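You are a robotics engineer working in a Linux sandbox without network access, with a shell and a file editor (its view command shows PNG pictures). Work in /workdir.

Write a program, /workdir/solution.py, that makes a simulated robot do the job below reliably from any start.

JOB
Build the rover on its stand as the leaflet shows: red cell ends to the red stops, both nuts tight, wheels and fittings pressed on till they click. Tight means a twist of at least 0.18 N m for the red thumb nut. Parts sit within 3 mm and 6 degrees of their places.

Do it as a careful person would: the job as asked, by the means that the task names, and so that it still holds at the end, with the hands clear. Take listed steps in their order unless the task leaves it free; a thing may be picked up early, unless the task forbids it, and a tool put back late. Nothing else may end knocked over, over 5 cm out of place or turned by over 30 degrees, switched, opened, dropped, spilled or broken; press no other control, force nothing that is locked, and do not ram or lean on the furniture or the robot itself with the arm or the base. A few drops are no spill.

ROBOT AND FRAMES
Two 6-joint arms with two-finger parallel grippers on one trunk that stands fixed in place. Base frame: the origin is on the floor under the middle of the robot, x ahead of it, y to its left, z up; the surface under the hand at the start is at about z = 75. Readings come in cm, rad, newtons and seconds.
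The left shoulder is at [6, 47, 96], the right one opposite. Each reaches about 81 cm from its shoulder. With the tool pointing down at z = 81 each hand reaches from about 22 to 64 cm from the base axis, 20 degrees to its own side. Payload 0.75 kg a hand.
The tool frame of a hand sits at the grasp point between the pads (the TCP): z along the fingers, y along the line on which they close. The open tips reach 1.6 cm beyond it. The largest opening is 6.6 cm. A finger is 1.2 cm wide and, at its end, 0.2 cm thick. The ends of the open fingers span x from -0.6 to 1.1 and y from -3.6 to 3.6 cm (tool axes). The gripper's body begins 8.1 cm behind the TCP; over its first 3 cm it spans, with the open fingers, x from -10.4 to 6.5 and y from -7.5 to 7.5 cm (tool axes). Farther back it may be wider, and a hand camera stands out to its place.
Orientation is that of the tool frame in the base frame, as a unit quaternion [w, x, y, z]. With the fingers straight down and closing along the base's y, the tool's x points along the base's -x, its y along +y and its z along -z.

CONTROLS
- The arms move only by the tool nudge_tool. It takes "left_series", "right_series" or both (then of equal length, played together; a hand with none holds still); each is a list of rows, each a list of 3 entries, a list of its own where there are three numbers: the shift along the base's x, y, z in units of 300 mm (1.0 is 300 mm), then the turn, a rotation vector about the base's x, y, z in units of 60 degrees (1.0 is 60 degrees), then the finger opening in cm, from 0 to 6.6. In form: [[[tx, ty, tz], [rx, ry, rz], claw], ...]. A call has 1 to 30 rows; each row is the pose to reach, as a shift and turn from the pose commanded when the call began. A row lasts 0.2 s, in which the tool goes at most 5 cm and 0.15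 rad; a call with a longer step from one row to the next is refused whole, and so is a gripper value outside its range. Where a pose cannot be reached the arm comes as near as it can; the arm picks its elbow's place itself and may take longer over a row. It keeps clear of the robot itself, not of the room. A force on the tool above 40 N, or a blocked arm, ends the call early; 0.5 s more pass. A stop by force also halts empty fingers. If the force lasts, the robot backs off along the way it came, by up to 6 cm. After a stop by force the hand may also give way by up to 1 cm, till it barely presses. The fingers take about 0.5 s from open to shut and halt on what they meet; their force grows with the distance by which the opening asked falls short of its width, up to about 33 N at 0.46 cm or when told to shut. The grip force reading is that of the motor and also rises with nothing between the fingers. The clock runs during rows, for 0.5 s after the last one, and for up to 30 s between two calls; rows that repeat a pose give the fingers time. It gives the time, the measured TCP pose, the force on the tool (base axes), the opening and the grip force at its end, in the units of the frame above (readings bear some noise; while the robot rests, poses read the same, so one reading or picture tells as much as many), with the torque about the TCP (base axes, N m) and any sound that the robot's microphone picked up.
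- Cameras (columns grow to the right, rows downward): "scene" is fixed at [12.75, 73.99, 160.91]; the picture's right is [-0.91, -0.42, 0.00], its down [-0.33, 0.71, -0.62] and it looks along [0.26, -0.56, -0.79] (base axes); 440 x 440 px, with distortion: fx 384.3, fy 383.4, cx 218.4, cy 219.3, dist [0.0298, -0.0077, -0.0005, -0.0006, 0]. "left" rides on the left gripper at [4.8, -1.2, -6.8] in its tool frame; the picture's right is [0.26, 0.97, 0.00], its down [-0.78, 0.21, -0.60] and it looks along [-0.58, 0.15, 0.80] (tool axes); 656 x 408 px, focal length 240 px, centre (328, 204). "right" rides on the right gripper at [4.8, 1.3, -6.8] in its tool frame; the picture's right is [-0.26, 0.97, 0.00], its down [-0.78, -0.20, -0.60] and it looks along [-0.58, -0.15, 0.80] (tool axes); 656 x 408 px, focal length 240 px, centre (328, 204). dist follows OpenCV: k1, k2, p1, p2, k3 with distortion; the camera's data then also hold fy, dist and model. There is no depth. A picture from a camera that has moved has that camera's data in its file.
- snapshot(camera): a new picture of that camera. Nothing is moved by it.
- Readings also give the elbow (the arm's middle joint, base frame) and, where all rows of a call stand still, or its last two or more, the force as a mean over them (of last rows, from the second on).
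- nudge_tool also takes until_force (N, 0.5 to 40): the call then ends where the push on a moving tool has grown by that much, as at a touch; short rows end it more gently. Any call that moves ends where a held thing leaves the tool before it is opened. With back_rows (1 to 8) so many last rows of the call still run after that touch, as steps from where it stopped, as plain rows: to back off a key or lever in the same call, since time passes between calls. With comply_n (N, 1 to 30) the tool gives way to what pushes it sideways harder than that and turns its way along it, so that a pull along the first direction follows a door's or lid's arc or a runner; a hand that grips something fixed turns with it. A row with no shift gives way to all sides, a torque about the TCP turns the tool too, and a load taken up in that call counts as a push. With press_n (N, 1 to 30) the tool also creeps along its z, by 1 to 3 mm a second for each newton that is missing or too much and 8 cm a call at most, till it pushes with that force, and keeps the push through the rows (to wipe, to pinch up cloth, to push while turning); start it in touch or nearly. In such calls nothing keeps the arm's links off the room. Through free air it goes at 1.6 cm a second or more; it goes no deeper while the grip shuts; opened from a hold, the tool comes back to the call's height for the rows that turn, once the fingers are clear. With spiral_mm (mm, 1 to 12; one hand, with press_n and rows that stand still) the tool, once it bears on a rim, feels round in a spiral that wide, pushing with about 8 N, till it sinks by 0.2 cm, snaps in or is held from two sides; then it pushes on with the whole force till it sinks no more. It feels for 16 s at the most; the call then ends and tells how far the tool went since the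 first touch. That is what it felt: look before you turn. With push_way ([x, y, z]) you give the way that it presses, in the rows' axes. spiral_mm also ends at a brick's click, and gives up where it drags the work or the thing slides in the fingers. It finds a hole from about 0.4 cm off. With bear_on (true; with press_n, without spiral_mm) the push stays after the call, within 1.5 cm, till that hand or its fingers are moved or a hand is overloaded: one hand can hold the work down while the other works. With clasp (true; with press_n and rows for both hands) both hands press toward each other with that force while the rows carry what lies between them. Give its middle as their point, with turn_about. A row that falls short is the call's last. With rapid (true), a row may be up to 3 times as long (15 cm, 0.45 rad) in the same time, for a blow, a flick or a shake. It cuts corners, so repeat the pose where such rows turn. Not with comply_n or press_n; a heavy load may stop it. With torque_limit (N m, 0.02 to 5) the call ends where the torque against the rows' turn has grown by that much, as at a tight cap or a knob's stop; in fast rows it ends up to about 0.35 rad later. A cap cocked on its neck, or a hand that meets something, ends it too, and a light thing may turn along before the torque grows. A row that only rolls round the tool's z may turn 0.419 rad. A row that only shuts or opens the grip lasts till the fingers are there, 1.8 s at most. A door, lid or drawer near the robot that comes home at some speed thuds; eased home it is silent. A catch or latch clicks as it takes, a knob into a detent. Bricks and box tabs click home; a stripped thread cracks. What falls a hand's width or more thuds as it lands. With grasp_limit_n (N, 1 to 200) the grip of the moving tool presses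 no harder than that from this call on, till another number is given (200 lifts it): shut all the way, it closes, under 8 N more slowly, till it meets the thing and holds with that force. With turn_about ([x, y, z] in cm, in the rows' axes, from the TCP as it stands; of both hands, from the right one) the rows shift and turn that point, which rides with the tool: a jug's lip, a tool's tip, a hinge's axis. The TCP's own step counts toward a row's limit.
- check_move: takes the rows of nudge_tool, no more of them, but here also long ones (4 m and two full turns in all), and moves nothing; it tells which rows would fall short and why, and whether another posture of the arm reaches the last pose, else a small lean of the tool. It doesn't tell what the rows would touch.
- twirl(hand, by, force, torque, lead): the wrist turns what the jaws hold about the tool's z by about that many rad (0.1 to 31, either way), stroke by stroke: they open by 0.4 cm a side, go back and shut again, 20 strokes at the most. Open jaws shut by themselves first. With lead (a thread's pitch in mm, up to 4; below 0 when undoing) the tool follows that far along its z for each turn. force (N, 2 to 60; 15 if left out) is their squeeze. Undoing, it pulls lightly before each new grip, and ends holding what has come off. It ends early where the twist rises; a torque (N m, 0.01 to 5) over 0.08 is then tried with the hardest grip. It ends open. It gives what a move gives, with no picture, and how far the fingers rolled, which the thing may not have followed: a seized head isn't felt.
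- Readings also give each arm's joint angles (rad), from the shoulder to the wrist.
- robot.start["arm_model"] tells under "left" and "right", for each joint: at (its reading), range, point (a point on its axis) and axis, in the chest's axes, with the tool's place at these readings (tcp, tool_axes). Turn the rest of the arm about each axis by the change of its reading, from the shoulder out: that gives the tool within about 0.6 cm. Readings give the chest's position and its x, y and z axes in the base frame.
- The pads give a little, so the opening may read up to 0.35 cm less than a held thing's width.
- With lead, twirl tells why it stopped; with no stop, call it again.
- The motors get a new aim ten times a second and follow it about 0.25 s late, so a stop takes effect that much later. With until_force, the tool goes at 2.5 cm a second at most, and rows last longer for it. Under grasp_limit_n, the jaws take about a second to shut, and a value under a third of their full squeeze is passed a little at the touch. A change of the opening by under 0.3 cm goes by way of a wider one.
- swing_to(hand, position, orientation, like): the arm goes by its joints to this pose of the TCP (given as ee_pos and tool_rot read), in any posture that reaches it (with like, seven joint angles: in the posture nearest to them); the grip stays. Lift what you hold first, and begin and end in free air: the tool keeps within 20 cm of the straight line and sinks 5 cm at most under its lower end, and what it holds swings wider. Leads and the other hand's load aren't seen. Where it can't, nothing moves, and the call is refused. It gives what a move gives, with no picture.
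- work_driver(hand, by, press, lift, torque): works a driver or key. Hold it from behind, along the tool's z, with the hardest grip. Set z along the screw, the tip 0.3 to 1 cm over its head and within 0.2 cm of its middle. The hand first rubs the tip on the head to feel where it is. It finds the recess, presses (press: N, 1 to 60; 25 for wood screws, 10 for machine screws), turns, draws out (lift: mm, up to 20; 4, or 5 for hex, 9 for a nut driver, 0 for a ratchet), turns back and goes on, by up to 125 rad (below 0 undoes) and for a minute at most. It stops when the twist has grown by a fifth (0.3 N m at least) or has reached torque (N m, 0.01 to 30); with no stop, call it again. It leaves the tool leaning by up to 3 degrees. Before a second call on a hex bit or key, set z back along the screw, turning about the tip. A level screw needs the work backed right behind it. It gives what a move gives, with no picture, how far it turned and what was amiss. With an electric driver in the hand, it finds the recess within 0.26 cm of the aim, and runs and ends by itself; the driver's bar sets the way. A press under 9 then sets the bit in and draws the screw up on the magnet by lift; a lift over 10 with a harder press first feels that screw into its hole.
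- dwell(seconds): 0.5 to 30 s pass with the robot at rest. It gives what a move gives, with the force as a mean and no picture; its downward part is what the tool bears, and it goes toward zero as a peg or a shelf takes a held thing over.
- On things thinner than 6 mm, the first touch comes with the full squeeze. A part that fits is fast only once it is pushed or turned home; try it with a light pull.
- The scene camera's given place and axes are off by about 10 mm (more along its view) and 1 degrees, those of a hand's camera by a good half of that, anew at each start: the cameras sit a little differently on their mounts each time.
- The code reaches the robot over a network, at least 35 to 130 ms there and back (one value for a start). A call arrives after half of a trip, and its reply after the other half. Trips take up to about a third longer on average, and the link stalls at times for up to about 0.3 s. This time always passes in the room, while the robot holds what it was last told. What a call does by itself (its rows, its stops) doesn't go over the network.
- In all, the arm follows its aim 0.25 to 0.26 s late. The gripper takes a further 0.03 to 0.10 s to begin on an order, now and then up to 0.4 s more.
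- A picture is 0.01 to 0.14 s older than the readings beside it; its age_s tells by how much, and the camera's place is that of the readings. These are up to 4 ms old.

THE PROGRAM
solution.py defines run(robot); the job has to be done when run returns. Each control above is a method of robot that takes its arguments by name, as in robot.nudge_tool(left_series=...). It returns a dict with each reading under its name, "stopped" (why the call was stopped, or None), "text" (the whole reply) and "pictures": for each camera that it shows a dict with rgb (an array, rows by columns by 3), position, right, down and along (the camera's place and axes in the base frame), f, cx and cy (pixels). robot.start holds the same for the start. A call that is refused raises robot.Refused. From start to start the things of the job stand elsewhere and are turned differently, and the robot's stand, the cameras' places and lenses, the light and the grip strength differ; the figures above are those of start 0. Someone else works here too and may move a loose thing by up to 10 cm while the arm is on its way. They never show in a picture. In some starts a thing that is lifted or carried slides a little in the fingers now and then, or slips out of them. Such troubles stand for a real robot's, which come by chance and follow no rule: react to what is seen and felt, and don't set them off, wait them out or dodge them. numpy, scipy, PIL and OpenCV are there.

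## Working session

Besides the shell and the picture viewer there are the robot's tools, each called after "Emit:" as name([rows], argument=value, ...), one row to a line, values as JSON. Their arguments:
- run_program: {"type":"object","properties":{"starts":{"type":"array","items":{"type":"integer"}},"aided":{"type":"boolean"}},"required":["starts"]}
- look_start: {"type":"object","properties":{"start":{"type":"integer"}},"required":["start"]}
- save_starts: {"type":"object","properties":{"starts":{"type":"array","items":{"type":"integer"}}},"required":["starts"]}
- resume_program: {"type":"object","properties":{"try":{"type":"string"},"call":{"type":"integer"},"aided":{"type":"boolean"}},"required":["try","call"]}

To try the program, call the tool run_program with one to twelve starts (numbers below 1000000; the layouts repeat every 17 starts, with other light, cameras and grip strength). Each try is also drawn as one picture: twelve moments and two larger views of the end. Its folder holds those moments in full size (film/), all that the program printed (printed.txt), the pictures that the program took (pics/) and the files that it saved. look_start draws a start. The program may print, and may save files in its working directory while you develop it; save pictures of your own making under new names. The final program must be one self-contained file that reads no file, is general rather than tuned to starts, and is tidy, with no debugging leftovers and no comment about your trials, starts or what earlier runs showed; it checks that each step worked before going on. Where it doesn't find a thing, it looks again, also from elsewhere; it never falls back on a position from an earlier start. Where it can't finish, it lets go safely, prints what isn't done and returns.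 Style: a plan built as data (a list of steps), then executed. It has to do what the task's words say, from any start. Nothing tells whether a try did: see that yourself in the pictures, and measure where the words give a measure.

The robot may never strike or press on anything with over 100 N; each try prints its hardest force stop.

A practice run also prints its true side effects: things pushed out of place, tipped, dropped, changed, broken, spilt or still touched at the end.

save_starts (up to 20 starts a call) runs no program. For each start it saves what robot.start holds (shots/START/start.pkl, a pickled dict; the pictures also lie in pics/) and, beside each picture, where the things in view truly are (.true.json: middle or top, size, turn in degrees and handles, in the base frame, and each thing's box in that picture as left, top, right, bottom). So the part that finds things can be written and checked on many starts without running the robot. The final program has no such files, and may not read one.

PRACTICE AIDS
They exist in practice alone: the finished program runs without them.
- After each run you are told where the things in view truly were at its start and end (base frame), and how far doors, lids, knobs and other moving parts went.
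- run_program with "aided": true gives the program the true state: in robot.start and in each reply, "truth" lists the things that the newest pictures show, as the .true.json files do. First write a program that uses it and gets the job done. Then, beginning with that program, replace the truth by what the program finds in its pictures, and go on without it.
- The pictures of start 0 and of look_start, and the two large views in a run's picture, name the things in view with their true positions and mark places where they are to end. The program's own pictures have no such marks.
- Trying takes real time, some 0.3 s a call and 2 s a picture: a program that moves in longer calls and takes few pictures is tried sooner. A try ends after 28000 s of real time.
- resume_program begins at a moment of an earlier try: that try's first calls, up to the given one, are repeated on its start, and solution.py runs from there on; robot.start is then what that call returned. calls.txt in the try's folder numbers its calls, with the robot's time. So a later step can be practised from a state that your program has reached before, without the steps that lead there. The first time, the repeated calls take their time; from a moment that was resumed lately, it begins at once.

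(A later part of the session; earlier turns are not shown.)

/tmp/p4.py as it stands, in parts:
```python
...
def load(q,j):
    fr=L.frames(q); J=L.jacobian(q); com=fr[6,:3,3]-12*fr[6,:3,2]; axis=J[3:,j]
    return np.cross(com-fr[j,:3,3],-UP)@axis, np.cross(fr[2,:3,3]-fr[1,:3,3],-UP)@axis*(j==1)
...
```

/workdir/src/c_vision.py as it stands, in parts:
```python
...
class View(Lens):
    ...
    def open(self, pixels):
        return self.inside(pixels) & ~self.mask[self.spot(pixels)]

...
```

```bash
cd /workdir; cat src/i_plan.py src/j_run.py
```

```text
# ---------------------------------------------------------------- building

class Seat:
    """A step of the leaflet: a kind of part, what it sits on and where, how deep it goes in, and how it holds."""

    def __init__(self, name, kind, base, where, depth, hold):
        self.name, self.kind, self.base, self.where, self.depth, self.hold = name, kind, base, where, depth, hold
        self.point = kind.pivot if kind in (MOTOR, CELL) else np.zeros(3)


def across(x, y, z, side):
    """A pose whose z axis points to one side of the rover."""
    return shift(x, y, z) @ rot_x(-side * PI / 2)


CORNERS = {"front left": (1, 1), "front right": (1, -1), "rear left": (-1, 1), "rear right": (-1, -1)}
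SEATS = [
    Seat("chassis", CHASSIS, "stand", np.eye(4), 0.9, "lies"),
    *[Seat(f"{name} motor", MOTOR, "chassis", across(6.2 * a, 0.36 * b, 1.64, b), 1.7, "lies") for name, (a, b) in CORNERS.items()],
    Seat("front cell", CELL, "chassis", across(2, -3.25, 1.31, 1), 1.5, "lies"),
    Seat("rear cell", CELL, "chassis", across(-2, 3.25, 1.31, -1), 1.5, "lies"),
    Seat("bumper", BUMPER, "chassis", shift(10.5, 0, 0.4), 1.1, "snaps"),
    Seat("deck", DECK, "chassis", shift(z=3.0), 1.0, "lies"),
    Seat("left nut", NUT, "deck", shift(0, 4.7, 0.3), 0.75, "screws"),
    Seat("right nut", NUT, "deck", shift(0, -4.7, 0.3), 0.75, "screws"),
    Seat("sensor", SENSOR, "deck", shift(8.22, 0, 0.5), 0.7, "snaps"),
    Seat("board", BOARD, "deck", shift(-5.41, 0, 0.56), 0.6, "snaps"),
    Seat("antenna", ANTENNA, "deck", shift(-8.21, 4.5, 0.66), 0.85, "snaps"),
    Seat("scanner", LIDAR, "deck", shift(2.4, 0, 2.08), 0.75, "snaps"),
    *[Seat(f"{name} wheel", WHEEL, f"{name} motor", shift(z=5.49), 1.25, "snaps") for name in CORNERS],
]

# Where to try next, across the way in, when a part stands on the rim of its seat.
PECKS = [(0, 0), (0, 0)] + [carry(rot_z(start + k * PI / 2), radius * X)[:2]
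                            for radius, start in ((0.12, 0), (0.2, PI / 4), (0.27, 0)) for k in (0, 2, 1, 3)]

SMALL = NUT, SENSOR, BOARD, BUMPER, LIDAR
THREAD, PITCH, TIGHT = 0.5, 0.085, 0.18


def surplus(twists):
    """The latest twists read while turning a nut, less those with which it ran free."""
    return np.array(twists[-15:]) - min(np.median(twists[:12] or [0]), 0.09)


def tight(twists):
    return (surplus(twists) > 1.1 * TIGHT).sum() >= 3


class Builder(Workshop):
    """Fits the parts."""

    def __init__(self, robot):
        super().__init__(robot)
        self.parts, self.way_in, self.stand_was = {}, -UP, None

    def goal(self, seat):
        base = self.parts[seat.base].pose
        return base @ seat.where, -base[:3, 2]

    @property
    def landmark(self):
        """The topmost large part, by which the rover is seen."""
        return next(self.parts[name] for name in ("deck", "chassis", "stand") if name in self.parts)

    def goal_costs(self, seat, thing):
        """Costs and tool poses, for each arm and grip, of putting a thing on its seat."""
        where, way = self.goal(seat)
        if seat.hold != "screws":
            return self.costs(seat.kind, where, thing, (seat.depth + 0.7) * way)
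        arcs = [(grip, *self.arc(arm, where, thing, grip)) for arm in self.arms.values() for grip in GRIPS[seat.kind]]
        return (np.array([grip.cost + 5 / sweep if sweep > 0.8 else np.inf for grip, _, sweep in arcs]),
                [where @ rot_z(first) @ grip.tool for grip, first, _ in arcs])

    def choose(self, seat):
        """The part for a seat: the one that is under way, or else the nearest."""
        loose = [thing for thing in self.world.of(seat.kind) if not thing.fitted]
        shoulder = self.arms["left"].linkage.shoulder
        return min(loose, key=lambda thing: (thing.parent is None, norm(thing.middle - shoulder)), default=None)

    def rehearse(self, stand):
        """Builds the rest in thought, on a stand at some pose: for each part the costs at its seat, and how hemmed in it gets."""
        saved, parts = [(thing, thing.local, thing.fitted) for thing in self.world.things], dict(self.parts)
        now = {thing: self.costs(thing.kind, thing.pose, thing)[0].min() for thing in self.world.things if not thing.fitted}
        self.parts["stand"].local, out = stand, {}
        for seat in SEATS:
            thing = self.choose(seat)
            if seat.name not in self.parts and seat.base in self.parts and thing is not None:
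                kind, where = thing.kind, thing.pose
                above = np.concatenate([self.obstacles(without=thing) - height * UP for height in (1, 2.5, 4)])
                above = above[(np.linalg.norm(above - thing.middle, axis=1) < kind.size + 1) & (above[:, 2] > thing.middle[2])]
                roofed = len(above) > 0 and kind.hull.distance(carry(inv(where), above)).min() < 0.2
                hemmed = 10 if roofed else min(self.costs(kind, where, thing)[0].min(), 10) - min(now[thing], 10)
                costs = self.goal_costs(seat, thing)[0]
                if not kind.round:
                    costs += 6 * np.tile([np.isinf(crowding(*headroom(where @ grip.tool, grip.opening))) for grip in GRIPS[kind]], 2)
                out[thing] = costs, hemmed
                thing.local, thing.fitted, self.parts[seat.name] = self.goal(seat)[0], True, thing
        for thing, local, fitted in saved:
            thing.local, thing.fitted = local, fitted
        self.parts = parts
        return out

    def burden(self, stand):
        """How hard it would be to build on a stand at some pose."""
        return sum(max(min(costs.min(), 12) - 2.5, 0) + 0.1 * min(costs.min(), 12)
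                   + max(hemmed, 0) * (0.1 if thing.kind in SMALL else 0.5)
                   for thing, (costs, hemmed) in self.rehearse(stand).items())

    def nearer_stands(self):
        """Poses for the stand that are handier for the left arm, have room, and aren't far from where it stood."""
        was, shoulder, chart, options = self.stand_was, self.arms["left"].linkage.shoulder, self.world.chart, []
        free = chart.bare | (STAND.hull.distance(carry(inv(was), Chart.CELLS + 0.5 * UP)) < 2.5)
        for thing in self.world.things:
            if thing.kind in SMALL:
                free |= np.linalg.norm((Chart.CELLS - thing.middle)[..., :2], axis=2) < thing.kind.size + 2
        inward = unit((shoulder - was[:3, 3]) * [1, 1, 0])
        askew = wrap(2 * (np.arctan2(inward[1], inward[0]) - heading(was))) / 2
        for swing, length, share in itertools.product((0, 30, -30, 60, -60, 90, -90), (4.2, 2.1), (1, 0.5, 0)):
            angle = share * np.clip(askew, -25 * DEG, 25 * DEG)
            where = pose(carry(rot_z(swing * DEG), length * inward)) @ was @ rot_z(angle)
            swept = np.concatenate([carry(step, STAND.coarse) for step in between(was, where, 1.5, 0.15)])
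            big = [carry(thing.pose, thing.kind.coarse) for thing in self.world.things if thing.kind not in SMALL + (STAND,)]
            if free[chart.cell(swept)].all() and cKDTree(swept).query(np.concatenate(big))[0].min() > 1.2:
                options.append((norm((where[:3, 3] - shoulder)[:2]) + 9 * abs(askew - angle), where))
        return [where for _, where in sorted(options, key=lambda option: option[0])[:3]]

    def arrange(self):
        """Settles which way the rover will face, clears its surroundings, and draws the stand nearer if the far side needs it."""
        stand = self.parts["stand"] = self.world.of(STAND)[0]
        stand.fitted, self.stand_was = True, stand.pose if self.stand_was is None else self.stand_was
        options = [(self.burden(stand.pose @ rot_z(flip)), stand.pose, flip) for flip in (0, PI)]
        if min(option[0] for option in options) > 6:
            options += [(self.burden(where @ rot_z(flip)) + 2.5, where, flip) for where in self.nearer_stands() for flip in (0, PI)]
        _, where, flip = min(options, key=lambda option: option[0])
        stand.local, where = stand.local @ rot_z(flip), where @ rot_z(flip)
        step = step_between(stand.pose, where)
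        self.clear(where)
        if norm(step) > 0.1:
            self.draw(stand, step)

    def clear(self, stand=None):
        """Lays aside the parts that the rover would hem in."""
        for thing, (costs, hemmed) in self.rehearse(self.parts["stand"].pose if stand is None else stand).items():
            if hemmed > 2.5 and thing.kind in (SMALL if "chassis" not in self.parts else SMALL + (WHEEL,)) and self.resting_places(thing):
                self.fetch(thing, np.minimum(costs, 12), True)

    def draw(self, stand, step):
        """Slides the stand by its pins through a step, and no farther than it follows a gentle pull."""
        arm, grip, tool, _ = self.route(stand, self.costs(STAND, moved(stand.pose, step), stand)[0])
        if not self.take(stand, arm, grip, tool):
            raise Trouble("the stand has moved")
        start, lag = arm.pose, np.zeros(6)
        goal = moved(stand.pose, step) @ inv(stand.local)
        for share in (0.3, 0.6, 0.85, 1, 1):
            aim = moved(start, share * step_between(start, goal))
            arm.bear(moved(aim, lag))
            lag = (lag + 0.8 * step_between(arm.pose, aim)) * [1, 1, 0, 0, 0, 1]
            if norm(lag[:3]) > 2.5 or norm(lag[3:]) > 0.25:
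                break
        arm.relax()
        self.let_go(arm)
        stand.loosen(spread((0.3, 0.3, 0.02), (0.1, 0.1, 3)))
        self.sight_rover()

    def sight_rover(self):
        """Measures the rover, or its bare stand, from above; seeks it if it has moved."""
        stand, arm = self.parts["stand"], self.arms["left"]
        for distance, slant, swing in ((24, 20, 0), (27, 25, 35), (27, 25, -35), (33, 20, 0)):
            tool = self.view_from(arm, self.landmark.middle, distance, slant, swing)
            if tool is not None:
                self.travel(arm, tool, WIDEST)
                view = self.look(arm)[0]
                if self.world.observe(arm, view, self.landmark, least=0.55) or self.landmark is stand and self.relocate(arm, view, stand):
                    return view
                stand.loosen(spread((0.4, 0.4, 0.1), (1, 1, 4)))
        raise Trouble("the rover isn't where it was")

    def misfit(self, seat, thing):
        """How far a thing is short of its seat, how far beside it, and by what angle it is turned."""
        where, way = self.goal(seat)
        where = nearest_spin(where, thing.pose) if seat.kind.round else where
        offset = carry(where, seat.point) - carry(thing.pose, seat.point)
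        return offset @ way, norm(offset - way * (offset @ way)), norm(step_between(where, thing.pose)[3:])

    def short_of(self, arm, seat, distance, peck=(0, 0)):
        """The tool's pose at which the held thing is some distance short of its seat."""
        where, way = self.goal(seat)
        first = self.parts[seat.base].pose[:3, 0]
        return pose(peck[0] * first + peck[1] * np.cross(way, first) - distance * way) @ self.hand_for(arm, where, arm.pose)

    def approach(self, arm, seat):
        """Carries the held thing to near its seat; tells if the load hides the rover from there."""
        base = self.landmark
        where, way = self.goal(seat)
        k = list(self.arms.values()).index(arm) * len(GRIPS[seat.kind]) + GRIPS[seat.kind].index(arm.grip)
        cost, tool = (entries[k] for entries in self.goal_costs(seat, arm.held))
        if np.isinf(cost):
            raise Trouble("the hand has no room at the seat")
        hidden = self.peek(arm, pose(-(seat.depth + 0.7) * way) @ tool, base)
        where, way = self.goal(seat)
        self.travel(arm, self.within_reach(arm, pose(2.2 * UP - (seat.depth + 0.7) * way) @ self.hand_for(arm, where, tool)))
        if not self.check_hold(arm, base)[1] and not hidden:
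            raise Trouble(f"the {base.kind.name} isn't seen")
        arm.line(self.short_of(arm, seat, seat.depth + 0.7), stride=0.8)
        self.check_hold(arm, base)

    def enter(self, arm, seat, peck, end):
        """Leads the held thing into its seat by short steps, till some distance is left; tells if it went in."""
        thing, base, way = arm.held, self.landmark, self.goal(seat)[1]
        arm.line(self.short_of(arm, seat, seat.depth + 0.3, peck), stride=0.6)
        self.check_hold(arm, base)
        arm.settle(self.short_of(arm, seat, seat.depth + 0.25, peck), 0.05, way, carry(thing.local, seat.point))
        count = int(np.ceil((seat.depth - end) / 0.5))
        for left in np.linspace(seat.depth, end, count + 1)[1:]:
            arm.bear(self.short_of(arm, seat, left, peck))
            if "snap" in arm.heard:
                return True
            self.check_hold(arm, base)
            short, _, angle = self.misfit(seat, thing)
            if short > left + 0.27 or angle > 4 * DEG:
                break
        else:
            if seat.hold != "snaps" or self.press_home(arm, seat):
                return True
        arm.line(pose((self.misfit(seat, thing)[0] - seat.depth - 0.5) * way) @ arm.pose, stride=0.5)
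        self.check_hold(arm, base)
        return False

    def press_home(self, arm, seat):
        """Presses harder by small steps till the part clicks."""
        home, way = self.short_of(arm, seat, 0), self.goal(seat)[1]
        for beyond in np.arange(0.1, 1.6, 0.12):
            if "snap" in arm.heard or arm.miss(home) @ way < -0.35:
                break
            arm.bear(pose(beyond * way) @ home)
        return "snap" in arm.heard

    def arc(self, arm, where, nut, grip):
        """The longest clockwise turn that a grip can give a nut at some pose: its first angle and its sweep."""
        obstacles, pitch = self.obstacles(where[:3, 3], nut), 6 * DEG
        obstacles = obstacles[np.linalg.norm(obstacles - where[:3, 3], axis=1) < 25]
        tools = np.array([where @ rot_z(-k * pitch) @ grip.tool for k in range(60)])
        joints = arm.tool.joints_for(tools)
        good = np.isfinite(strain(joints)) & (np.abs(joints - np.roll(joints, 1, 0)).max(1) < 0.4)
        good &= [ok and np.isfinite(crowding(*clearance(tool, grip.opening, obstacles))) for tool, ok in zip(tools, good)]
        runs = [np.argmin(np.r_[np.roll(good, -k), False]) for k in range(60)]
        return -np.argmax(runs) * pitch, max(max(runs) - 1, 0) * pitch

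    def roll(self, arm, axis, hold, first, last, push=None):
        """Turns the hand about the z axis of a pose, from one angle to another."""
        angles = np.linspace(first, last, int(abs(last - first) / 0.13) + 2)[1:]
        stopped = arm.follow(arm.postures([axis @ rot_z(angle) @ hold for angle in angles]), push and [-push * UP] * len(angles))
        if stopped and not (push and "left the tool" in stopped and arm.gap > 2):
            raise Trouble(f"the {arm.side} arm stopped: {stopped}")

    def reach_nut(self, seat):
        """Brings an open hand round a nut that is on its stud."""
        nut, count = self.parts[seat.name], len(GRIPS[NUT])
        costs, tools = self.goal_costs(seat, nut)
        k = (costs + self.shunned[NUT]).argmin()
        if np.isinf(costs[k]):
            raise Trouble("no hand can turn the nut")
        arm, self.last_grip = list(self.arms.values())[k // count], (NUT, k)
        arm.grip = GRIPS[NUT][k % count]
        self.travel(arm, self.within_reach(arm, self.grip_pose(nut, arm.grip, tools[k]) @ shift(z=-4)), arm.grip.opening)
        self.look(arm, self.landmark, nut)
        arm.line(self.grip_pose(nut, arm.grip, tools[k]), stride=0.7)
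        return arm

    def screw(self, seat):
        """Runs a nut down its stud stroke by stroke, till the twist, less the arm's own friction, is well past tight."""
        nut, deck, twists = self.parts[seat.name], self.parts[seat.base], []
        arm = next((arm for arm in self.arms.values() if arm.held is nut), None) or self.reach_nut(seat)
        height = THREAD if arm.held is nut else np.clip(self.misfit(seat, nut)[0], 0, THREAD)
        hold = inv(nearest_spin(inv(arm.pose) @ nut.pose, inv(arm.grip.tool)))
        angle = heading(inv(self.goal(seat)[0]) @ arm.pose @ inv(hold))
        while not tight(twists):
            first, sweep = self.arc(arm, self.goal(seat)[0], nut, arm.grip)
            angle = first - sweep / 2 + wrap(angle - first + sweep / 2)
            if arm.held is None:
                axis, hold = self.goal(seat)[0] @ shift(z=height), arm.grip.tool
                self.roll(arm, axis, hold, angle, first)
                arm.settle(axis @ rot_z(first) @ hold, 0.12)
                arm.jaws(0)
                angle = first
            end = first - sweep
            while angle > end + 0.02 and not tight(twists):
                step = min(angle - end, 0.1 if (surplus(twists)[-4:] > 0.09).any() else 0.8)
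                height = max(0, height - PITCH * step / (2 * PI))
                self.roll(arm, self.goal(seat)[0] @ shift(z=height), hold, angle, angle - step, 1.5)
                angle -= step
                twists.append(arm.torque[2])
            arm.jaws(arm.grip.opening)
            if arm.held is not None:
                nut.attach(deck, spread(0.1, 2))
                arm.held = None
            nut.reset(deck, seat.where @ shift(z=height), spread((0.05, 0.05, 0.12), 1))
            view = self.look(arm, deck)[0]
            if not self.world.observe(arm, view, nut, least=0.3):
                raise Trouble("the nut isn't seen on its stud")
            if len(twists) > 110 and not tight(twists):
                raise Trouble("the nut doesn't get tight")
        arm.line(self.within_reach(arm, arm.pose @ shift(z=-4.5)))
        nut.confine(nearest_spin(self.goal(seat)[0], nut.pose), spread(0.05, 0.5))

    def seated(self, arm, seat, thing):
        """Looks, from a second place if need be, whether a part that was let go sits in its seat."""
        for number in range(2):
            view = self.look(arm)[0] if number == 0 else self.sight_rover()
            arm = arm if number == 0 else self.arms["left"]
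            if number == 0:
                self.world.observe(arm, view, self.landmark, least=0.48)
            seen = self.world.observe(arm, view, thing, least=0.4)
            short, aside, angle = self.misfit(seat, thing)
            if seen and abs(short) < 0.27 and aside < 0.3 and angle < 5 * DEG:
                return True
            thing.loosen(spread(0.15, 2))
        return False

    def mount(self, seat):
        """Puts a part on its seat; a nut stays in the fingers, on the tip of its stud."""
        if seat.name in self.parts:
            return
        if self.choose(seat) is None:
            self.seek(seat.kind)
        thing, base = self.choose(seat), self.parts[seat.base]
        if thing is None:
            raise Trouble(f"no {seat.kind.name} is to be found")
        arm = next((arm for arm in self.arms.values() if arm.held is thing), None) or self.fetch(thing, self.goal_costs(seat, thing)[0])
        self.approach(arm, seat)
        arm.heard, self.way_in = "", self.goal(seat)[1]
        if not any(self.enter(arm, seat, peck, THREAD - 0.15 if seat.hold == "screws" else 0.1) for peck in PECKS):
            raise Trouble(f"the {seat.name} doesn't go in")
        self.way_in = -UP
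        if seat.hold == "lies":
            arm.bear(self.short_of(arm, seat, -0.1))
        else:
            thing.fitted, self.parts[seat.name] = True, thing
        if seat.hold != "screws":
            arm.relax()
            self.let_go(arm, base)
            if not self.seated(arm, seat, thing) and seat.hold == "lies":
                raise Trouble(f"the {seat.name} doesn't sit right")
            where = self.goal(seat)[0]
            thing.confine(nearest_spin(where, thing.pose) if seat.kind.round else where, spread((0.06, 0.06, 0.03), 0.5))
            thing.fitted, self.parts[seat.name] = True, thing

    def regroup(self, put_back):
        """Brings both hands into free air after some trouble; what one holds is kept or put back."""
        if self.last_grip is not None:
            self.shunned[self.last_grip[0]][self.last_grip[1]] += 1
        way, self.way_in, self.last_grip = self.way_in, -UP, None
        for arm in self.arms.values():
            thing = arm.held
            arm.relax()
            if thing is not None and arm.gap < 0.5 * arm.grip.width - 0.2:
                thing.attach(None, spread(0.1, 2))
                thing.local[2, 3] -= thing.middle[2] - TABLE - 1
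                arm.held, thing.lost, thing = None, True, None
            if thing is not None and thing.fitted:
                self.let_go(arm, None if thing.kind is STAND else self.landmark)
            elif thing is not None:
                if arm.pose[2, 3] < TABLE + 14:
                    arm.line(self.within_reach(arm, pose(-2 * way) @ arm.pose))
                sure = self.holds(arm)
                if put_back or not sure:
                    self.set_down(arm, thing.taken_from, sure)
            elif arm.pose[2, 3] < TABLE + 14:
                arm.jaws(max(arm.gap, arm.grip.opening if arm.grip else 0))
                arm.line(self.within_reach(arm, arm.pose @ shift(z=-4)))
        if "stand" in self.parts and all(arm.held is None for arm in self.arms.values()):
            self.sight_rover()

    def inspect(self):
        """Looks the finished rover over and names the parts that are seen out of place."""
        view = self.sight_rover()
        for seat in SEATS[9:]:
            thing = self.parts[seat.name]
            seen = self.world.observe(self.arms["left"], view, thing, spread(0.1, 1.5), 0.35)
            short, aside, angle = self.misfit(seat, thing)
            if seen is False or np.hypot(short, aside) > 0.3 or angle > 6 * DEG:
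                print(f"the {seat.name} may not sit right")

    def park(self):
        for arm in self.arms.values():
            if arm.held is not None:
                self.set_down(arm, arm.held.taken_from, False)
            arm.free(plan_way(arm, PARKED[arm.side], self.obstacles()))


# ---------------------------------------------------------------- the plan

def steps(seats):
    """The steps that fit some parts: what each is called, what does it, and with what."""
    out = []
    for seat in seats:
        out.append((f"fit the {seat.name}", Builder.mount, [seat]))
        if seat.hold == "screws":
            out.append((f"tighten the {seat.name}", Builder.screw, [seat]))
    return out


PLAN = [
    ("find the kit", Builder.survey, []),
    ("make room round the stand", Builder.arrange, []),
    *steps(SEATS[:7]),
    ("make room round the chassis", Builder.clear, []),
    *steps(SEATS[7:]),
    ("look the rover over", Builder.inspect, []),
]
ATTEMPTS = 6


def attempt(builder, name, action, arguments):
    """Does something; tells if it went without trouble."""
    try:
        action(builder, *arguments)
        return True
    except (Trouble, builder.robot.Refused) as trouble:
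        print(f"{name}: {trouble}")
        return False


def carry_out(builder, step):
    """Does a step, regrouping and trying anew after trouble; tells if it is done."""
    for number in range(ATTEMPTS):
        if attempt(builder, *step):
            return True
        any(attempt(builder, "regroup", Builder.regroup, [number > 0]) for _ in range(2))
    return False


def run(robot):
    builder = Builder(robot)
    left = list(itertools.dropwhile(functools.partial(carry_out, builder), PLAN))
    carry_out(builder, ("park the hands", Builder.park, []))
    print("not done: " + ", ".join(name for name, _, _ in left) if left else "the rover is built")
```

```bash
cd /workdir; cat dev/t1.py dev/hooks.py dev/build.py dev/stub.py; cat dev/sim.py; ls dev/sv
```

```text
def attempt(builder, name, action, arguments):
    try:
        action(builder, *arguments); return True
    except (Trouble, builder.robot.Refused) as trouble:
        say('TROUBLE', name, trouble, ' < '.join(f.name for f in traceback.extract_tb(trouble.__traceback__)[:0:-1] if f.name != 'new')); print('[%d] %s: %s' % (DEV['calls'], name, str(trouble)[:70]))
        DEV['troubles'] = DEV.get('troubles', 0) + 1
        if DEV['troubles'] > 14: raise RuntimeError('too many troubles')
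        return False
def run(robot):
    b = begin(robot)
    try:
        for b.step in range(getattr(b, 'step', 0), len(PLAN)):
            step = PLAN[b.step]; save_state(b, step[0]); DEV['quiet'] = b.step == 0
            if not carry_out(b, step): print('FAILED', step[0]); break
            if b.step == 0: things(b)
        else: print('BUILT')
        carry_out(b, ("park", Builder.park, []))
    except Exception:
        say(traceback.format_exc()[-1500:]); print('CRASH', traceback.format_exc()[-200:])
    finish()


# ================= development hooks =================
import pickle, sys, os, time, traceback, base64, zlib
np.set_printoptions(precision=2, suppress=True, linewidth=200)
DEV = dict(calls=0, log=open('log.txt', 'w'), pics=[], t0=time.time(), time=0)
def say(*a):
    print('[%d %.0fs]' % (DEV['calls'], DEV['time']), *a, file=DEV['log'], flush=True)
class Spy:
    def __init__(s, r): s.r = r; s.start = r.start; s.Refused = r.Refused
    def __getattr__(s, k):
        def call(**kw):
            out = getattr(s.r, k)(**kw); DEV['calls'] += 1; DEV['time'] = out.get('time_s', DEV['time']); DEV['reply'] = out
            extra = [l for l in out['text'].splitlines() if not l.startswith(('time_s', 'left_', 'right_', 'chest', 'left joints allow', 'right joints allow', 'Picture', 'picture'))][:4] if k != 'snapshot' or out.get('heard') else []
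            if out.get('stopped') or extra: say('   !', k, out.get('stopped'), extra)
            with open('replies.pkl', 'ab') as f: pickle.dump((DEV['calls'], k, kw, {a: b for a, b in out.items() if a != 'pictures'}), f)
            return out
        return call
def wrap_method(cls, name, after):
    old = getattr(cls, name)
    def new(self, *a, **k):
        out = old(self, *a, **k); after(self, out, *a, **k); return out
    setattr(cls, name, new)
_obs = World.observe
def observe(self, eye, view, thing, *a, **k):
    before = inv(eye.pose) @ thing.pose; self.last = None; out = _obs(self, eye, view, thing, *a, **k)
    if self.last is not None:
        d = step_between(before, inv(eye.pose) @ thing.pose); f, q, share = self.last
        DEV['pics'].append((DEV['calls'], thing.kind.name, out, inv(view.camera) @ f.pose, eye.side))
        if not DEV.get('quiet'): say('  see', thing.kind.name, out, 'q%.2f sh%.2f n%d' % (q, share, f.count), 'd', d[:3], (d[3:] / DEG).round(1))
    return out
World.observe = observe
def _snap(self, view):
    with open('views.pkl', 'ab') as f: pickle.dump((DEV['calls'], self.side, cv2.imencode('.png', view.rgb.clip(0, 255).astype(np.uint8))[1], view.camera, self.pose, self.gap), f)
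wrap_method(Arm, 'snapshot', _snap)
wrap_method(Arm, 'jaws', lambda s, o, *a, **k: say('  jaws', s.side, a, 'gap', s.gap))
def _settle(s, o, target, tol, along=None, point=TIP): say('  settled', s.miss(target, point), (step_between(s.pose, target)[3:] / DEG).round(1), 'F', s.force)
wrap_method(Arm, 'settle', _settle)
wrap_method(Workshop, 'route', lambda s, o, t, *g: say('route', t.kind.name, t.middle, o[0].side, 'grip', GRIPS[t.kind].index(o[1]), 'lean %.0f' % np.degrees(np.arccos(-o[2][2, 2])), 'relay', None if o[3] is None else o[3][:3, 3]))
wrap_method(Workshop, 'relocate', lambda s, o, a, v, t: say('relocate', t.kind.name, o, t.middle))
class Pickler(pickle.Pickler):
    def persistent_id(s, o):
        if isinstance(o, Kind): return ('kind', o.name)
        if isinstance(o, Grip): return ('grip', [(k.name, G.index(o)) for k, G in GRIPS.items() if o in G][0])
        if isinstance(o, (Spy, View)): return ('robot' if isinstance(o, Spy) else 'none', 0)
        if isinstance(o, type) and globals().get(o.__name__) is o and o.__module__ == Kind.__module__: return ('class', o.__name__)
class Unpickler(pickle.Unpickler):
    def persistent_load(s, p):
        kinds = {k.name: k for k in globals().values() if isinstance(k, Kind)}
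        return {'kind': lambda: kinds[p[1]], 'grip': lambda: GRIPS[kinds[p[1][0]]][p[1][1]], 'robot': lambda: DEV.get('robot'), 'none': lambda: None, 'class': lambda: globals()[p[1]]}[p[0]]()
def save_state(b, tag=''):
    b.world.last = None
    with open('state_%d.pkl' % DEV['calls'], 'wb') as f: Pickler(f).dump(b)
    say('STATE', tag)
def begin(robot):
    DEV['robot'] = Spy(robot)
    if RESUME is None: return Builder(DEV['robot'])
    import io
    DEV['calls'] = RESUME[0]
    b = Unpickler(io.BytesIO(zlib.decompress(base64.b64decode(RESUME[1])))).load()
    return b
def finish():
    pickle.dump(DEV['pics'], open('fits.pkl', 'wb')); say('END real %.0fs' % (time.time() - DEV['t0']))
def things(b):
    say('things', '; '.join('%s %.1f %s' % (t.kind.name, t.credit, t.middle.round(1)) for t in b.world.things))
def rel(b, seat, thing):
    where, way = b.goal(seat); now = nearest_spin(thing.pose, where) if thing.kind.round else thing.pose
    base = b.parts[seat.base].pose; d = step_between(inv(base) @ where, inv(base) @ now)
    return 'off seat %s %s' % (base[:3, :3].T @ (thing.middle - carry(where, thing.kind.middle)), (d[3:] / DEG).round(1))
def _bear(s, o, target, *a, **k): say('  bore', s.miss(target), (step_between(s.pose, target)[3:] / DEG).round(1), 'F', s.force, 'gap', s.gap)
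wrap_method(Arm, 'bear', _bear)
wrap_method(Builder, 'misfit', lambda s, o, seat, thing: say('  misfit %.2f %.2f %.1f' % (o[0], o[1], o[2] / DEG), rel(s, seat, thing)))
wrap_method(Builder, 'enter', lambda s, o, arm, seat, peck, end: say('enter', peck, o))
wrap_method(Builder, 'roll', lambda s, o, arm, axis, hold, a, b, push=None: say('  roll %.0f twist %.2f' % ((b - a) / DEG, arm.torque[2]), (inv(axis) @ arm.pose @ inv(hold))[:3, 3]))
wrap_method(Builder, 'press_home', lambda s, o, *a: say('press_home', o))
wrap_method(Builder, 'burden', lambda s, o, st: say('burden %.1f' % o, st[:2, 3], '%.0f' % (heading(st) / DEG)))
wrap_method(Builder, 'rehearse', lambda s, o, st: say('  rehearse', '; '.join('%s g%.1f h%.1f' % (t.kind.name, c.min(), h) for t, (c, h) in o.items() if c.min() > 3 or h > 1)))
wrap_method(Builder, 'draw', lambda s, o, st, step: say('drawn', step, step_between(s.stand_was, nearest_spin(st.pose, s.stand_was))[:3], '%.0f' % (wrap(2 * (heading(st.pose) - heading(s.stand_was))) / 2 / DEG)))
wrap_method(Builder, 'seated', lambda s, o, arm, seat, t: say('SEATED', seat.name, o, rel(s, seat, t)))
# usage: build.py [tail.py [run_folder call]]
import sys,glob,base64,zlib
s=''.join(open(f).read() for f in sorted(glob.glob('/workdir/src/*.py')))
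if len(sys.argv)>1:
    res='None' if len(sys.argv)<3 else repr((int(sys.argv[3]),base64.b64encode(zlib.compress(open(f'/workdir/runs/{sys.argv[2]}/state_{sys.argv[3]}.pkl','rb').read())).decode()))
    s+='\nRESUME = '+res+'\n'+open('/workdir/dev/hooks.py').read()+open(sys.argv[1]).read()
compile(s,'solution.py','exec'); open('/workdir/solution.py','w').write(s)
# kinematic stand-in with perfect sight, for catching slips in the code and the planning
import runpy,sys,os,pickle,numpy as np,time
D='/tmp/stub'+sys.argv[1]*sys.argv[1].isdigit(); os.makedirs(D,exist_ok=True); os.chdir(D)
G={'__name__':'sol'}; exec(compile(open('/workdir/solution.py').read(),'solution.py','exec'),G); globals().update({k:v for k,v in G.items() if k[:2]!='__'})
class Robot:
    class Refused(Exception): pass
    def __init__(s,n):
        s.start=pickle.load(open(f'/workdir/shots/{n}/start.pkl','rb')); s.r={k:v for k,v in s.start.items()}; s.r['text']=''; s.r['stopped']=None; s.n=0; s.rows=0; s.pics=0
        s.T={k:Linkage(k).tool(np.delete(s.r[k+'_joint angles'],2)) for k in ('left','right')}
    def nudge_tool(s,**kw):
        for side in s.T:
            rows=kw.get(side+'_series')
            if not rows: continue
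            assert len(rows)<=30; last=s.T[side]
            for p,w,c in rows:
                T=moved(s.T[side],np.r_[np.array(p)*30,np.array(w)*PI/3]); d=step_between(last,T); assert norm(d[:3])<=5 and (norm(d[3:])<=.15 or norm(d[:3])<1e-6 and norm(d[3:])<.419),d; last=T
            s.T[side]=T; q=Linkage(side).joints(T); s.r[side+'_joint angles']=list(np.insert(q,2,0)); s.r[side+'_ee_pos']=list(T[:3,3])
            s.r[side+'_finger_gap']=c if c>0 else s.width
            s.r['time_s']+=len(rows)*.2+.6
        return dict(s.r)
    def snapshot(s,camera): s.pics+=1; return dict(s.r)
    def __getattr__(s,k): return lambda **kw: dict(s.r)
Arm.PLAY=Arm.PLAY_PER_CM=np.zeros(6); Arm.SAG=np.zeros(6); Arm.STIFFNESS=np.ones(6)*1e9
class V: pass
_e=exposure; G['exposure']=lambda v,*a:(0,0,0) if isinstance(v,V) else _e(v,*a); Workshop.linked=lambda s:True
def snap(s): s.robot.snapshot(camera=s.side); return V()
Arm.snapshot=snap; Eye.calibrate=lambda s,v:1; World.observe=lambda *a,**k:True; World.check_ends=lambda *a:None; World.discover=lambda *a:None
_take=Workshop.take
def take(s,thing,arm,grip,tool): R.width=grip.width-.1; return _take(s,thing,arm,grip,tool)
Workshop.take=take
_roll=Builder.roll; twist=[0]
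def roll(s,arm,axis,hold,a,b,push=None):
    _roll(s,arm,axis,hold,a,b,push); twist[0]+=(a-b) if push else 0; arm.torque=np.array([0,0,.3 if twist[0]>37 else .05])
Builder.roll=roll
_screw=Builder.screw
def screw(s,*a): twist[0]=0; return _screw(s,*a)
Builder.screw=screw
_bear=Builder.press_home
def ph(s,arm,seat): arm.heard+=' snap'; return True
Builder.press_home=ph; Chart.add=lambda *a:None; Eye.aim=lambda *a:None
_survey=Workshop.survey
def survey(s):
    s.world.chart.__dict__.update(pickle.load(open(f'/workdir/dev/sv/chart{n}.pkl','rb')))
    for name,where,credit in LAYOUT:
        k=[k for k in KIT if k.name==name][0]; t=Thing(s.world.filter,k); t.local=where; t.credit=credit; s.world.things.append(t)
    for k in KIT:
        for t in sorted(s.world.of(k),key=lambda t:-t.credit)[k.count:]: s.world.things.remove(t)
PLAN[0]=(PLAN[0][0],survey,[])
PLAN[:]=[(a,getattr(Builder,f.__name__,f) if f is not survey else f,c) for a,f,c in PLAN]
for n in map(int,sys.argv[1:]):
    LAYOUT=pickle.load(open(f'/workdir/dev/sv/sv{n}.pkl','rb'))[0]; R=Robot(n); t=time.time(); G['run'](R); os.system(f'cp log.txt log{n}.txt'); print(n,'sim %.0fs pics %d cpu %.0fs'%(R.r['time_s'],R.pics,time.time()-t))
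# stand-in with drawn pictures and simple holding; usage: sim.py start [event=call ...]
import sys,os,pickle,numpy as np,time
N=int(sys.argv[1]); os.makedirs(f'/tmp/sim{N}',exist_ok=True); os.chdir(f'/tmp/sim{N}')
G={'__name__':'sol'}; exec(compile(open('/workdir/solution.py').read(),'solution.py','exec'),G); globals().update({k:v for k,v in G.items() if k[:2]!='__'})
COL=dict(orange=(205,90,35),red=(200,35,30),blue=(35,95,190),teal=(25,125,112),green=(25,105,50),yellow=(205,160,30),wood=(190,140,80),black=(15,15,17),slate=(50,50,58),white=(215,212,200),metal=(190,190,195),steel=(100,105,115),faint=(120,115,90),open=(0,0,0),paper=(215,205,185))
class Robot:
    class Refused(Exception): pass
    def __init__(s,n):
        s.start=pickle.load(open(f'/workdir/shots/{n}/start.pkl','rb')); s.r={k:v for k,v in s.start.items()}; s.r['text']=''; s.r['stopped']=None; s.pics=0; s.n=0
        s.T={k:Linkage(k).tool(np.delete(s.r[k+'_joint angles'],2)) for k in ('left','right')}; s.rng=np.random.default_rng(n)
        s.off={k:s.rng.normal(size=6)*1.3*DEG for k in s.T}; s.held={k:None for k in s.T}; s.mount={}; s.nom={}
        for k in s.T:
            p=s.start['pictures'][k]; s.nom[k]=inv(s.T[k])@camera_of(p); s.mount[k]=moved(inv(s.T[k])@pose(p['position'],Rotation.from_matrix(np.array([p['right'],p['down'],p['along']]).T).as_matrix()),s.rng.normal(size=6)*[.2,.2,.3,.005,.005,.005])
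        kinds={k.name:k for k in G.values() if isinstance(k,Kind)}; s.things=[]
        for k in kinds.values():
            for name,where,credit in sorted([t for t in pickle.load(open(f'/workdir/dev/sv/sv{n}.pkl','rb'))[0] if t[0]==k.name],key=lambda t:-t[2])[:k.count]: s.things.append([k,s.lay(k,where)])
        s.events={int(a.split('=')[1]):a.split('=')[0] for a in sys.argv[2:]}; s.due=None
    def lay(s,k,where,floor=None):
        rest=max(k.rests,key=lambda r:r[2,:3]@where[2,:3]); m=carry(where,k.middle)
        out=pose(m,turn_onto(where[:3,:3]@rest[2,:3],UP)@where[:3,:3]); out[2,3]=TABLE+(k.raised if floor is None else floor)+carry(rest,k.middle)[2]
        return out@pose(-k.middle)
    def true(s,side): L=Linkage(side); return L.tool(L.joints(s.T[side])+s.off[side])
    def nudge_tool(s,**kw):
        s.n+=1; s.r['stopped']=None; s.due=s.events.get(s.n,s.due)
        for side in s.T:
            rows=kw.get(side+'_series')
            if not rows: continue
            assert len(rows)<=30; last=s.T[side]
            for p,w,c in rows:
                T=moved(s.T[side],np.r_[np.array(p)*30,np.array(w)*PI/3]); d=step_between(last,T); assert norm(d[:3])<=5 and (norm(d[3:])<=.15 or norm(d[:3])<1e-6 and norm(d[3:])<.419),d; last=T
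            q=Linkage(side).joints(T)
            if norm(Linkage(side).tool(q)[:3,3]-T[:3,3])>.05: print('  out of reach',s.n)
            far=norm((T-s.T[side])[:3,3])>8
            s.T[side]=T; s.r[side+'_joint angles']=list(np.insert(q,2,0)); s.r[side+'_ee_pos']=list(T[:3,3]); tool=s.true(side); h=s.held[side]
            if h: h[0][1]=tool@h[1]
            if h and s.due=='drop' and far:
                k=h[0][0]; h[0][1]=s.lay(k,pose((36,30+s.rng.uniform(-3,3),75))@rot_z(s.rng.uniform(0,6))@k.rests[s.rng.integers(len(k.rests))],0); s.held[side]=h=None; s.due=None; s.r['stopped']='the thing left the fingers'; print('  dropped',k.name)
            if h and s.due=='slide' and far: h[1]=pose(TIP)@rot_y(.15)@shift(z=.2)@pose(-TIP)@h[1]; h[0][1]=tool@h[1]; s.due=None; print('  slid',h[0][0].name)
            if not h and s.due=='move' and far:
                t=min(s.things,key=lambda t:norm(carry(t[1],t[0].middle)-T[:3,3])); t[1]=s.lay(t[0],pose((36,28,0))@rot_z(1)@pose(-t[1][:3,3]*[1,1,0])@t[1]); s.due=None; print('  moved',t[0].name)
            if h and c>h[2]+.1: s.held[side]=h=None
            if not h and c<s.r[side+'_finger_gap']-.1:
                for t in s.things:
                    P=carry(inv(tool)@t[1],t[0].points); P=P[(np.abs(P[:,0]-.28)<.6)&(P[:,2]<1.6)&(P[:,2]>.3)&(np.abs(P[:,1])<s.r[side+'_finger_gap']/2+.05)]
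                    if len(P)>1 and np.ptp(P[:,1])>c and (not h or len(P)>h[3]): h=[t,inv(tool)@t[1],np.ptp(P[:,1]),len(P)]
                s.held[side]=h
            s.r[side+'_finger_gap']=h[2]-.05 if h else c
            s.r['time_s']+=len(rows)*.2+.6
        return dict(s.r)
    def snapshot(s,camera):
        s.pics+=1; tool=s.true(camera); L=Lens(tool@s.mount[camera],240.2,(328,204),(408,656)); eye=L.camera[:3,3]; gap=s.r[camera+'_finger_gap']
        rays=L.rays(np.stack(np.meshgrid(np.arange(656),np.arange(408)),-1)); depth=np.full((408,656),1e9); im=np.zeros((408,656,3),np.float32)+(135,138,128)
        for so in [x for k,w in s.things for x in placed(k.solids,w)]+placed(fingers(gap)+knuckles(gap),tool):
            z=(so.corners-eye)@L.camera[:3,2]
            if z.max()<.5: continue
            px=L.project(so.corners); lo=np.clip(px.min(0),0,(656,408)).astype(int); hi=np.clip(px.max(0)+2,0,(656,408)).astype(int); sl=np.s_[lo[1]:hi[1],lo[0]:hi[0]]
            if (hi<=lo).any(): continue
            d,i,nrm=cast([so],eye,rays[sl].reshape(-1,3)); d=d.reshape(depth[sl].shape); m=d<depth[sl]; depth[sl][m]=d[m]
            im[sl][m]=np.outer(.72+.28*nrm[m.ravel()]@unit([-.4,.5,1]),COL[so.material])
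        im=cv2.GaussianBlur(im,(0,0),.8)+s.rng.normal(size=im.shape)*1.5
        C=s.T[camera]@s.nom[camera]; return dict(text='taken',stopped=None,pictures={camera:dict(rgb=im.clip(0,255).astype(np.uint8),f=240.2,cx=328,cy=204,position=C[:3,3],right=C[:3,0],down=C[:3,1],along=C[:3,2])})
    def __getattr__(s,k): return lambda **kw: dict(s.r)
Arm.PLAY=Arm.PLAY_PER_CM=np.zeros(6); Arm.SAG=np.zeros(6); Arm.STIFFNESS=np.ones(6)*1e9
R=Robot(N); t=time.time(); G['run'](R); print(N,'sim %.0fs pics %d cpu %.0fs'%(R.r['time_s'],R.pics,time.time()-t))
chart17.pkl
chart18.pkl
chart20.pkl
chart21.pkl
chart22.pkl
chart23.pkl
chart24.pkl
chart25.pkl
chart27.pkl
chart28.pkl
chart31.pkl
chart33.pkl
sv17.pkl
sv18.pkl
sv20.pkl
sv21.pkl
sv22.pkl
sv23.pkl
sv24.pkl
sv25.pkl
sv27.pkl
sv28.pkl
sv31.pkl
sv33.pkl
```

```bash
cd /workdir; python dev/build.py dev/t1.py; python - <<'E'
import pickle,collections
for n in (17,18,20,21,22,23,24,25,27,28,31,33):
    L=pickle.load(open(f'dev/sv/sv{n}.pkl','rb'))[0]
    c=collections.Counter(x[0] for x in L)
    need=dict(stand=1,chassis=1,deck=1,wheel=4,cell=2,motor=4,board=1,nut=2,bumper=1,lidar=1,sensor=1,antenna=1)
    st=[x[1] for x in L if x[0]=='stand'][0]
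    print(n,n%17,{k:v-c[k] for k,v in need.items() if c[k]<v}, st[:2,3].round(1), round(float(((st[0,3]-6)**2+(st[1,3]-47)**2)**.5),1))
E
```

```text
17 0 {'motor': 2, 'sensor': 1} [53.5 14.1] 57.8
18 1 {'cell': 1} [55.2 25.7] 53.7
20 3 {'sensor': 1, 'antenna': 1} [48.  14.9] 52.9
21 4 {} [46.1 24.8] 45.9
22 5 {'bumper': 1} [52.1 14.7] 56.3
23 6 {'board': 1, 'sensor': 1, 'antenna': 1} [54.6 16.3] 57.5
24 7 {} [33.6 30.9] 31.9
25 8 {} [34.  31.3] 32.1
27 10 {'board': 1} [40.8 32.9] 37.6
28 11 {'wheel': 1, 'sensor': 1} [45.7 38.3] 40.6
31 14 {} [53.4 28.3] 50.9
33 16 {} [47.8 25.6] 47.0
```

```bash
cd /workdir; (timeout 560 python dev/stub.py 21 > /tmp/s21.txt 2>&1 &) ; timeout 560 python dev/stub.py 31 > /tmp/s31.txt 2>&1; sleep 5; tail -n 20 /tmp/s21.txt /tmp/s31.txt
```

```text
==> /tmp/s21.txt <==
[518] fit the sensor: no grip takes the sensor to its place
[524] fit the sensor: no grip takes the sensor to its place
[528] fit the sensor: no grip takes the sensor to its place
[532] fit the sensor: no grip takes the sensor to its place
[536] fit the sensor: no grip takes the sensor to its place
[540] fit the sensor: no grip takes the sensor to its place
FAILED fit the sensor
21 sim 800s pics 128 cpu 63s

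==> /tmp/s31.txt <==
BUILT
31 sim 987s pics 194 cpu 99s
```

```bash
cd /workdir; F='settled\|see .* True\|jaws\|bore\|roll\|misfit\|enter\|STATE\|SEATED.*True'; grep -v "$F" /tmp/stub21/log.txt | cut -c1-260; echo; grep -v "$F" /tmp/stub31/log.txt | cut -c1-260 | tail -n +3
```

```text
[0 0s] things wheel 5.6 [60.9 -0.3 78.3]; wheel 2.8 [ 60.5 -20.5  78.1]; wheel 4.1 [60.7 -7.1 78.4]; wheel 2.7 [ 60.6 -13.8  78.3]; cell 2.6 [ 53.5 -19.8  76.1]; cell 2.1 [ 48.  -19.8  76.3]; lidar 1.8 [ 32.3 -19.5  77.2]; antenna 2.2 [ 40.1 -21.6  80.1]; moto
[0 0s]   rehearse sensor g4.0 h0.0
[0 0s] burden 2.2 [46.09 24.75] 131
[0 0s]   rehearse sensor g4.3 h0.0
[0 0s] burden 2.5 [46.09 24.75] -49
[0 0s]   rehearse sensor g4.0 h0.0
[0 0s] route chassis [53.36 55.96 77.47] left grip 0 lean 1 relay None
[26 29s] route motor [48.34 -1.59 76.47] left grip 5 lean 24 relay None
[53 53s] route motor [53.79 -1.61 76.57] left grip 5 lean 28 relay None
[81 83s] route motor [ 48.24 -10.88  76.56] right grip 2 lean 14 relay [48.39  1.77 76.69]
[96 105s] route motor [48.35 -1.59 76.49] left grip 5 lean 23 relay None
[124 135s] route motor [ 53.67 -10.87  76.67] right grip 2 lean 23 relay [48.39  1.77 76.69]
[139 156s] route motor [48.35 -1.59 76.49] left grip 5 lean 23 relay None
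[168 192s] route cell [ 48.03 -19.76  76.32] right grip 5 lean 13 relay [48.31 -4.08 76.35]
[184 219s] route cell [48.36 -0.83 76.15] left grip 2 lean 23 relay None
[211 254s] route cell [ 53.46 -19.84  76.14] right grip 2 lean 21 relay [48.4   2.42 76.35]
[226 277s] route cell [48.36 -0.83 76.15] left grip 5 lean 23 relay None
[253 311s]   rehearse sensor g3.9 h0.0
[253 311s] route bumper [37.65 56.92 76.63] left grip 1 lean 2 relay None
[275 333s] route deck [54.22 42.03 77.8 ] left grip 0 lean 1 relay None
[300 359s] route nut [31.76 53.69 75.91] left grip 2 lean 9 relay None
[408 566s] route nut [62.01 29.71 75.97] left grip 3 lean 11 relay None
[518 774s] TROUBLE fit the sensor no grip takes the sensor to its place route < fetch < mount
[524 780s] TROUBLE fit the sensor no grip takes the sensor to its place route < fetch < mount
[528 783s] TROUBLE fit the sensor no grip takes the sensor to its place route < fetch < mount
[532 786s] TROUBLE fit the sensor no grip takes the sensor to its place route < fetch < mount
[536 789s] TROUBLE fit the sensor no grip takes the sensor to its place route < fetch < mount
[540 792s] TROUBLE fit the sensor no grip takes the sensor to its place route < fetch < mount
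[546 800s] END real 63s

[0 0s] burden 13.5 [53.35 28.26] -112
[0 0s]   rehearse sensor g4.4 h0.0; wheel ginf h-0.2
[0 0s] burden 14.1 [53.35 28.26] 68
[0 0s]   rehearse nut g0.9 h10.0; sensor g4.5 h0.0
[0 0s] burden 3.8 [52.74 32.41] -137
[0 0s]   rehearse nut g0.9 h10.0; sensor g4.4 h0.0
[0 0s] burden 3.8 [52.74 32.41] 43
[0 0s]   rehearse sensor g4.5 h0.0
[0 0s] burden 3.0 [53.05 30.34] -137
[0 0s]   rehearse nut g0.9 h10.0; sensor g4.4 h0.0
[0 0s] burden 3.9 [53.05 30.34] 43
[0 0s]   rehearse sensor g4.5 h0.0
[0 0s] burden 3.0 [50.06 25.65] -124
[0 0s]   rehearse sensor g4.4 h0.0
[0 0s] burden 3.0 [50.06 25.65] 56
[0 0s]   rehearse sensor g4.5 h0.0
[0 0s] route stand [53.35 28.26 76.8 ] left grip 0 lean 0 relay None
[18 27s] drawn [-0.31  2.08  0.   -0.   -0.   -0.44] [-0.31  2.08  0.  ] -25
[18 27s] route chassis [45.4  70.33 77.51] left grip 1 lean 0 relay None
[43 51s] route motor [42.87  9.09 76.41] left grip 0 lean 4 relay None
[70 74s] route motor [48.29  9.12 76.58] left grip 1 lean 12 relay None
[97 102s] route motor [42.89 -0.23 76.35] left grip 5 lean 14 relay None
[124 128s] route motor [48.36 -0.22 76.45] left grip 5 lean 23 relay None
[151 155s] route cell [42.83 -9.11 76.41] left grip 5 lean 28 relay None
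[176 181s] route cell [48.27 -9.21 76.38] right grip 2 lean 16 relay [42.87  3.78 76.35]
[191 203s] route cell [42.89  0.53 76.15] left grip 0 lean 18 relay None
[218 237s]   rehearse sensor g4.5 h0.0
[218 237s] route bumper [31.01 69.66 76.73] left grip 1 lean 1 relay None
[240 261s] route deck [47.04 56.58 77.73] left grip 1 lean 0 relay None
[265 286s] route nut [34.64 39.37 75.71] left grip 0 lean 0 relay None
[373 493s] route nut [55.58 41.7  75.74] left grip 6 lean 25 relay None
[479 698s] route sensor [ 39.73 -17.29  75.85] right grip 29 lean 2 relay [ 42.83 -11.26  76.19]
[493 717s] route sensor [42.83 -9.66 75.93] left grip 20 lean 35 relay None
[517 748s] route board [34.28 21.7  76.13] left grip 0 lean 1 relay None
[537 769s] route antenna [ 34.97 -11.    79.62] left grip 6 lean 30 relay None
[559 792s] route lidar [33.5   5.97 77.4 ] left grip 0 lean 2 relay None
[581 817s] route wheel [55.3  10.57 78.45] left grip 1 lean 23 relay None
[606 844s] route wheel [55.27  3.82 78.45] left grip 5 lean 34 relay None
[630 869s] route wheel [55.22 -2.95 78.49] right grip 6 lean 28 relay [42.87  2.84 78.38]
[645 891s] route wheel [42.88  1.13 78.18] left grip 31 lean 18 relay None
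[670 918s] route wheel [55.24 -9.62 78.49] right grip 2 lean 22 relay [42.87  2.84 78.38]
[685 940s] route wheel [42.88  1.13 78.18] left grip 0 lean 27 relay None
[717 987s] END real 99s
```

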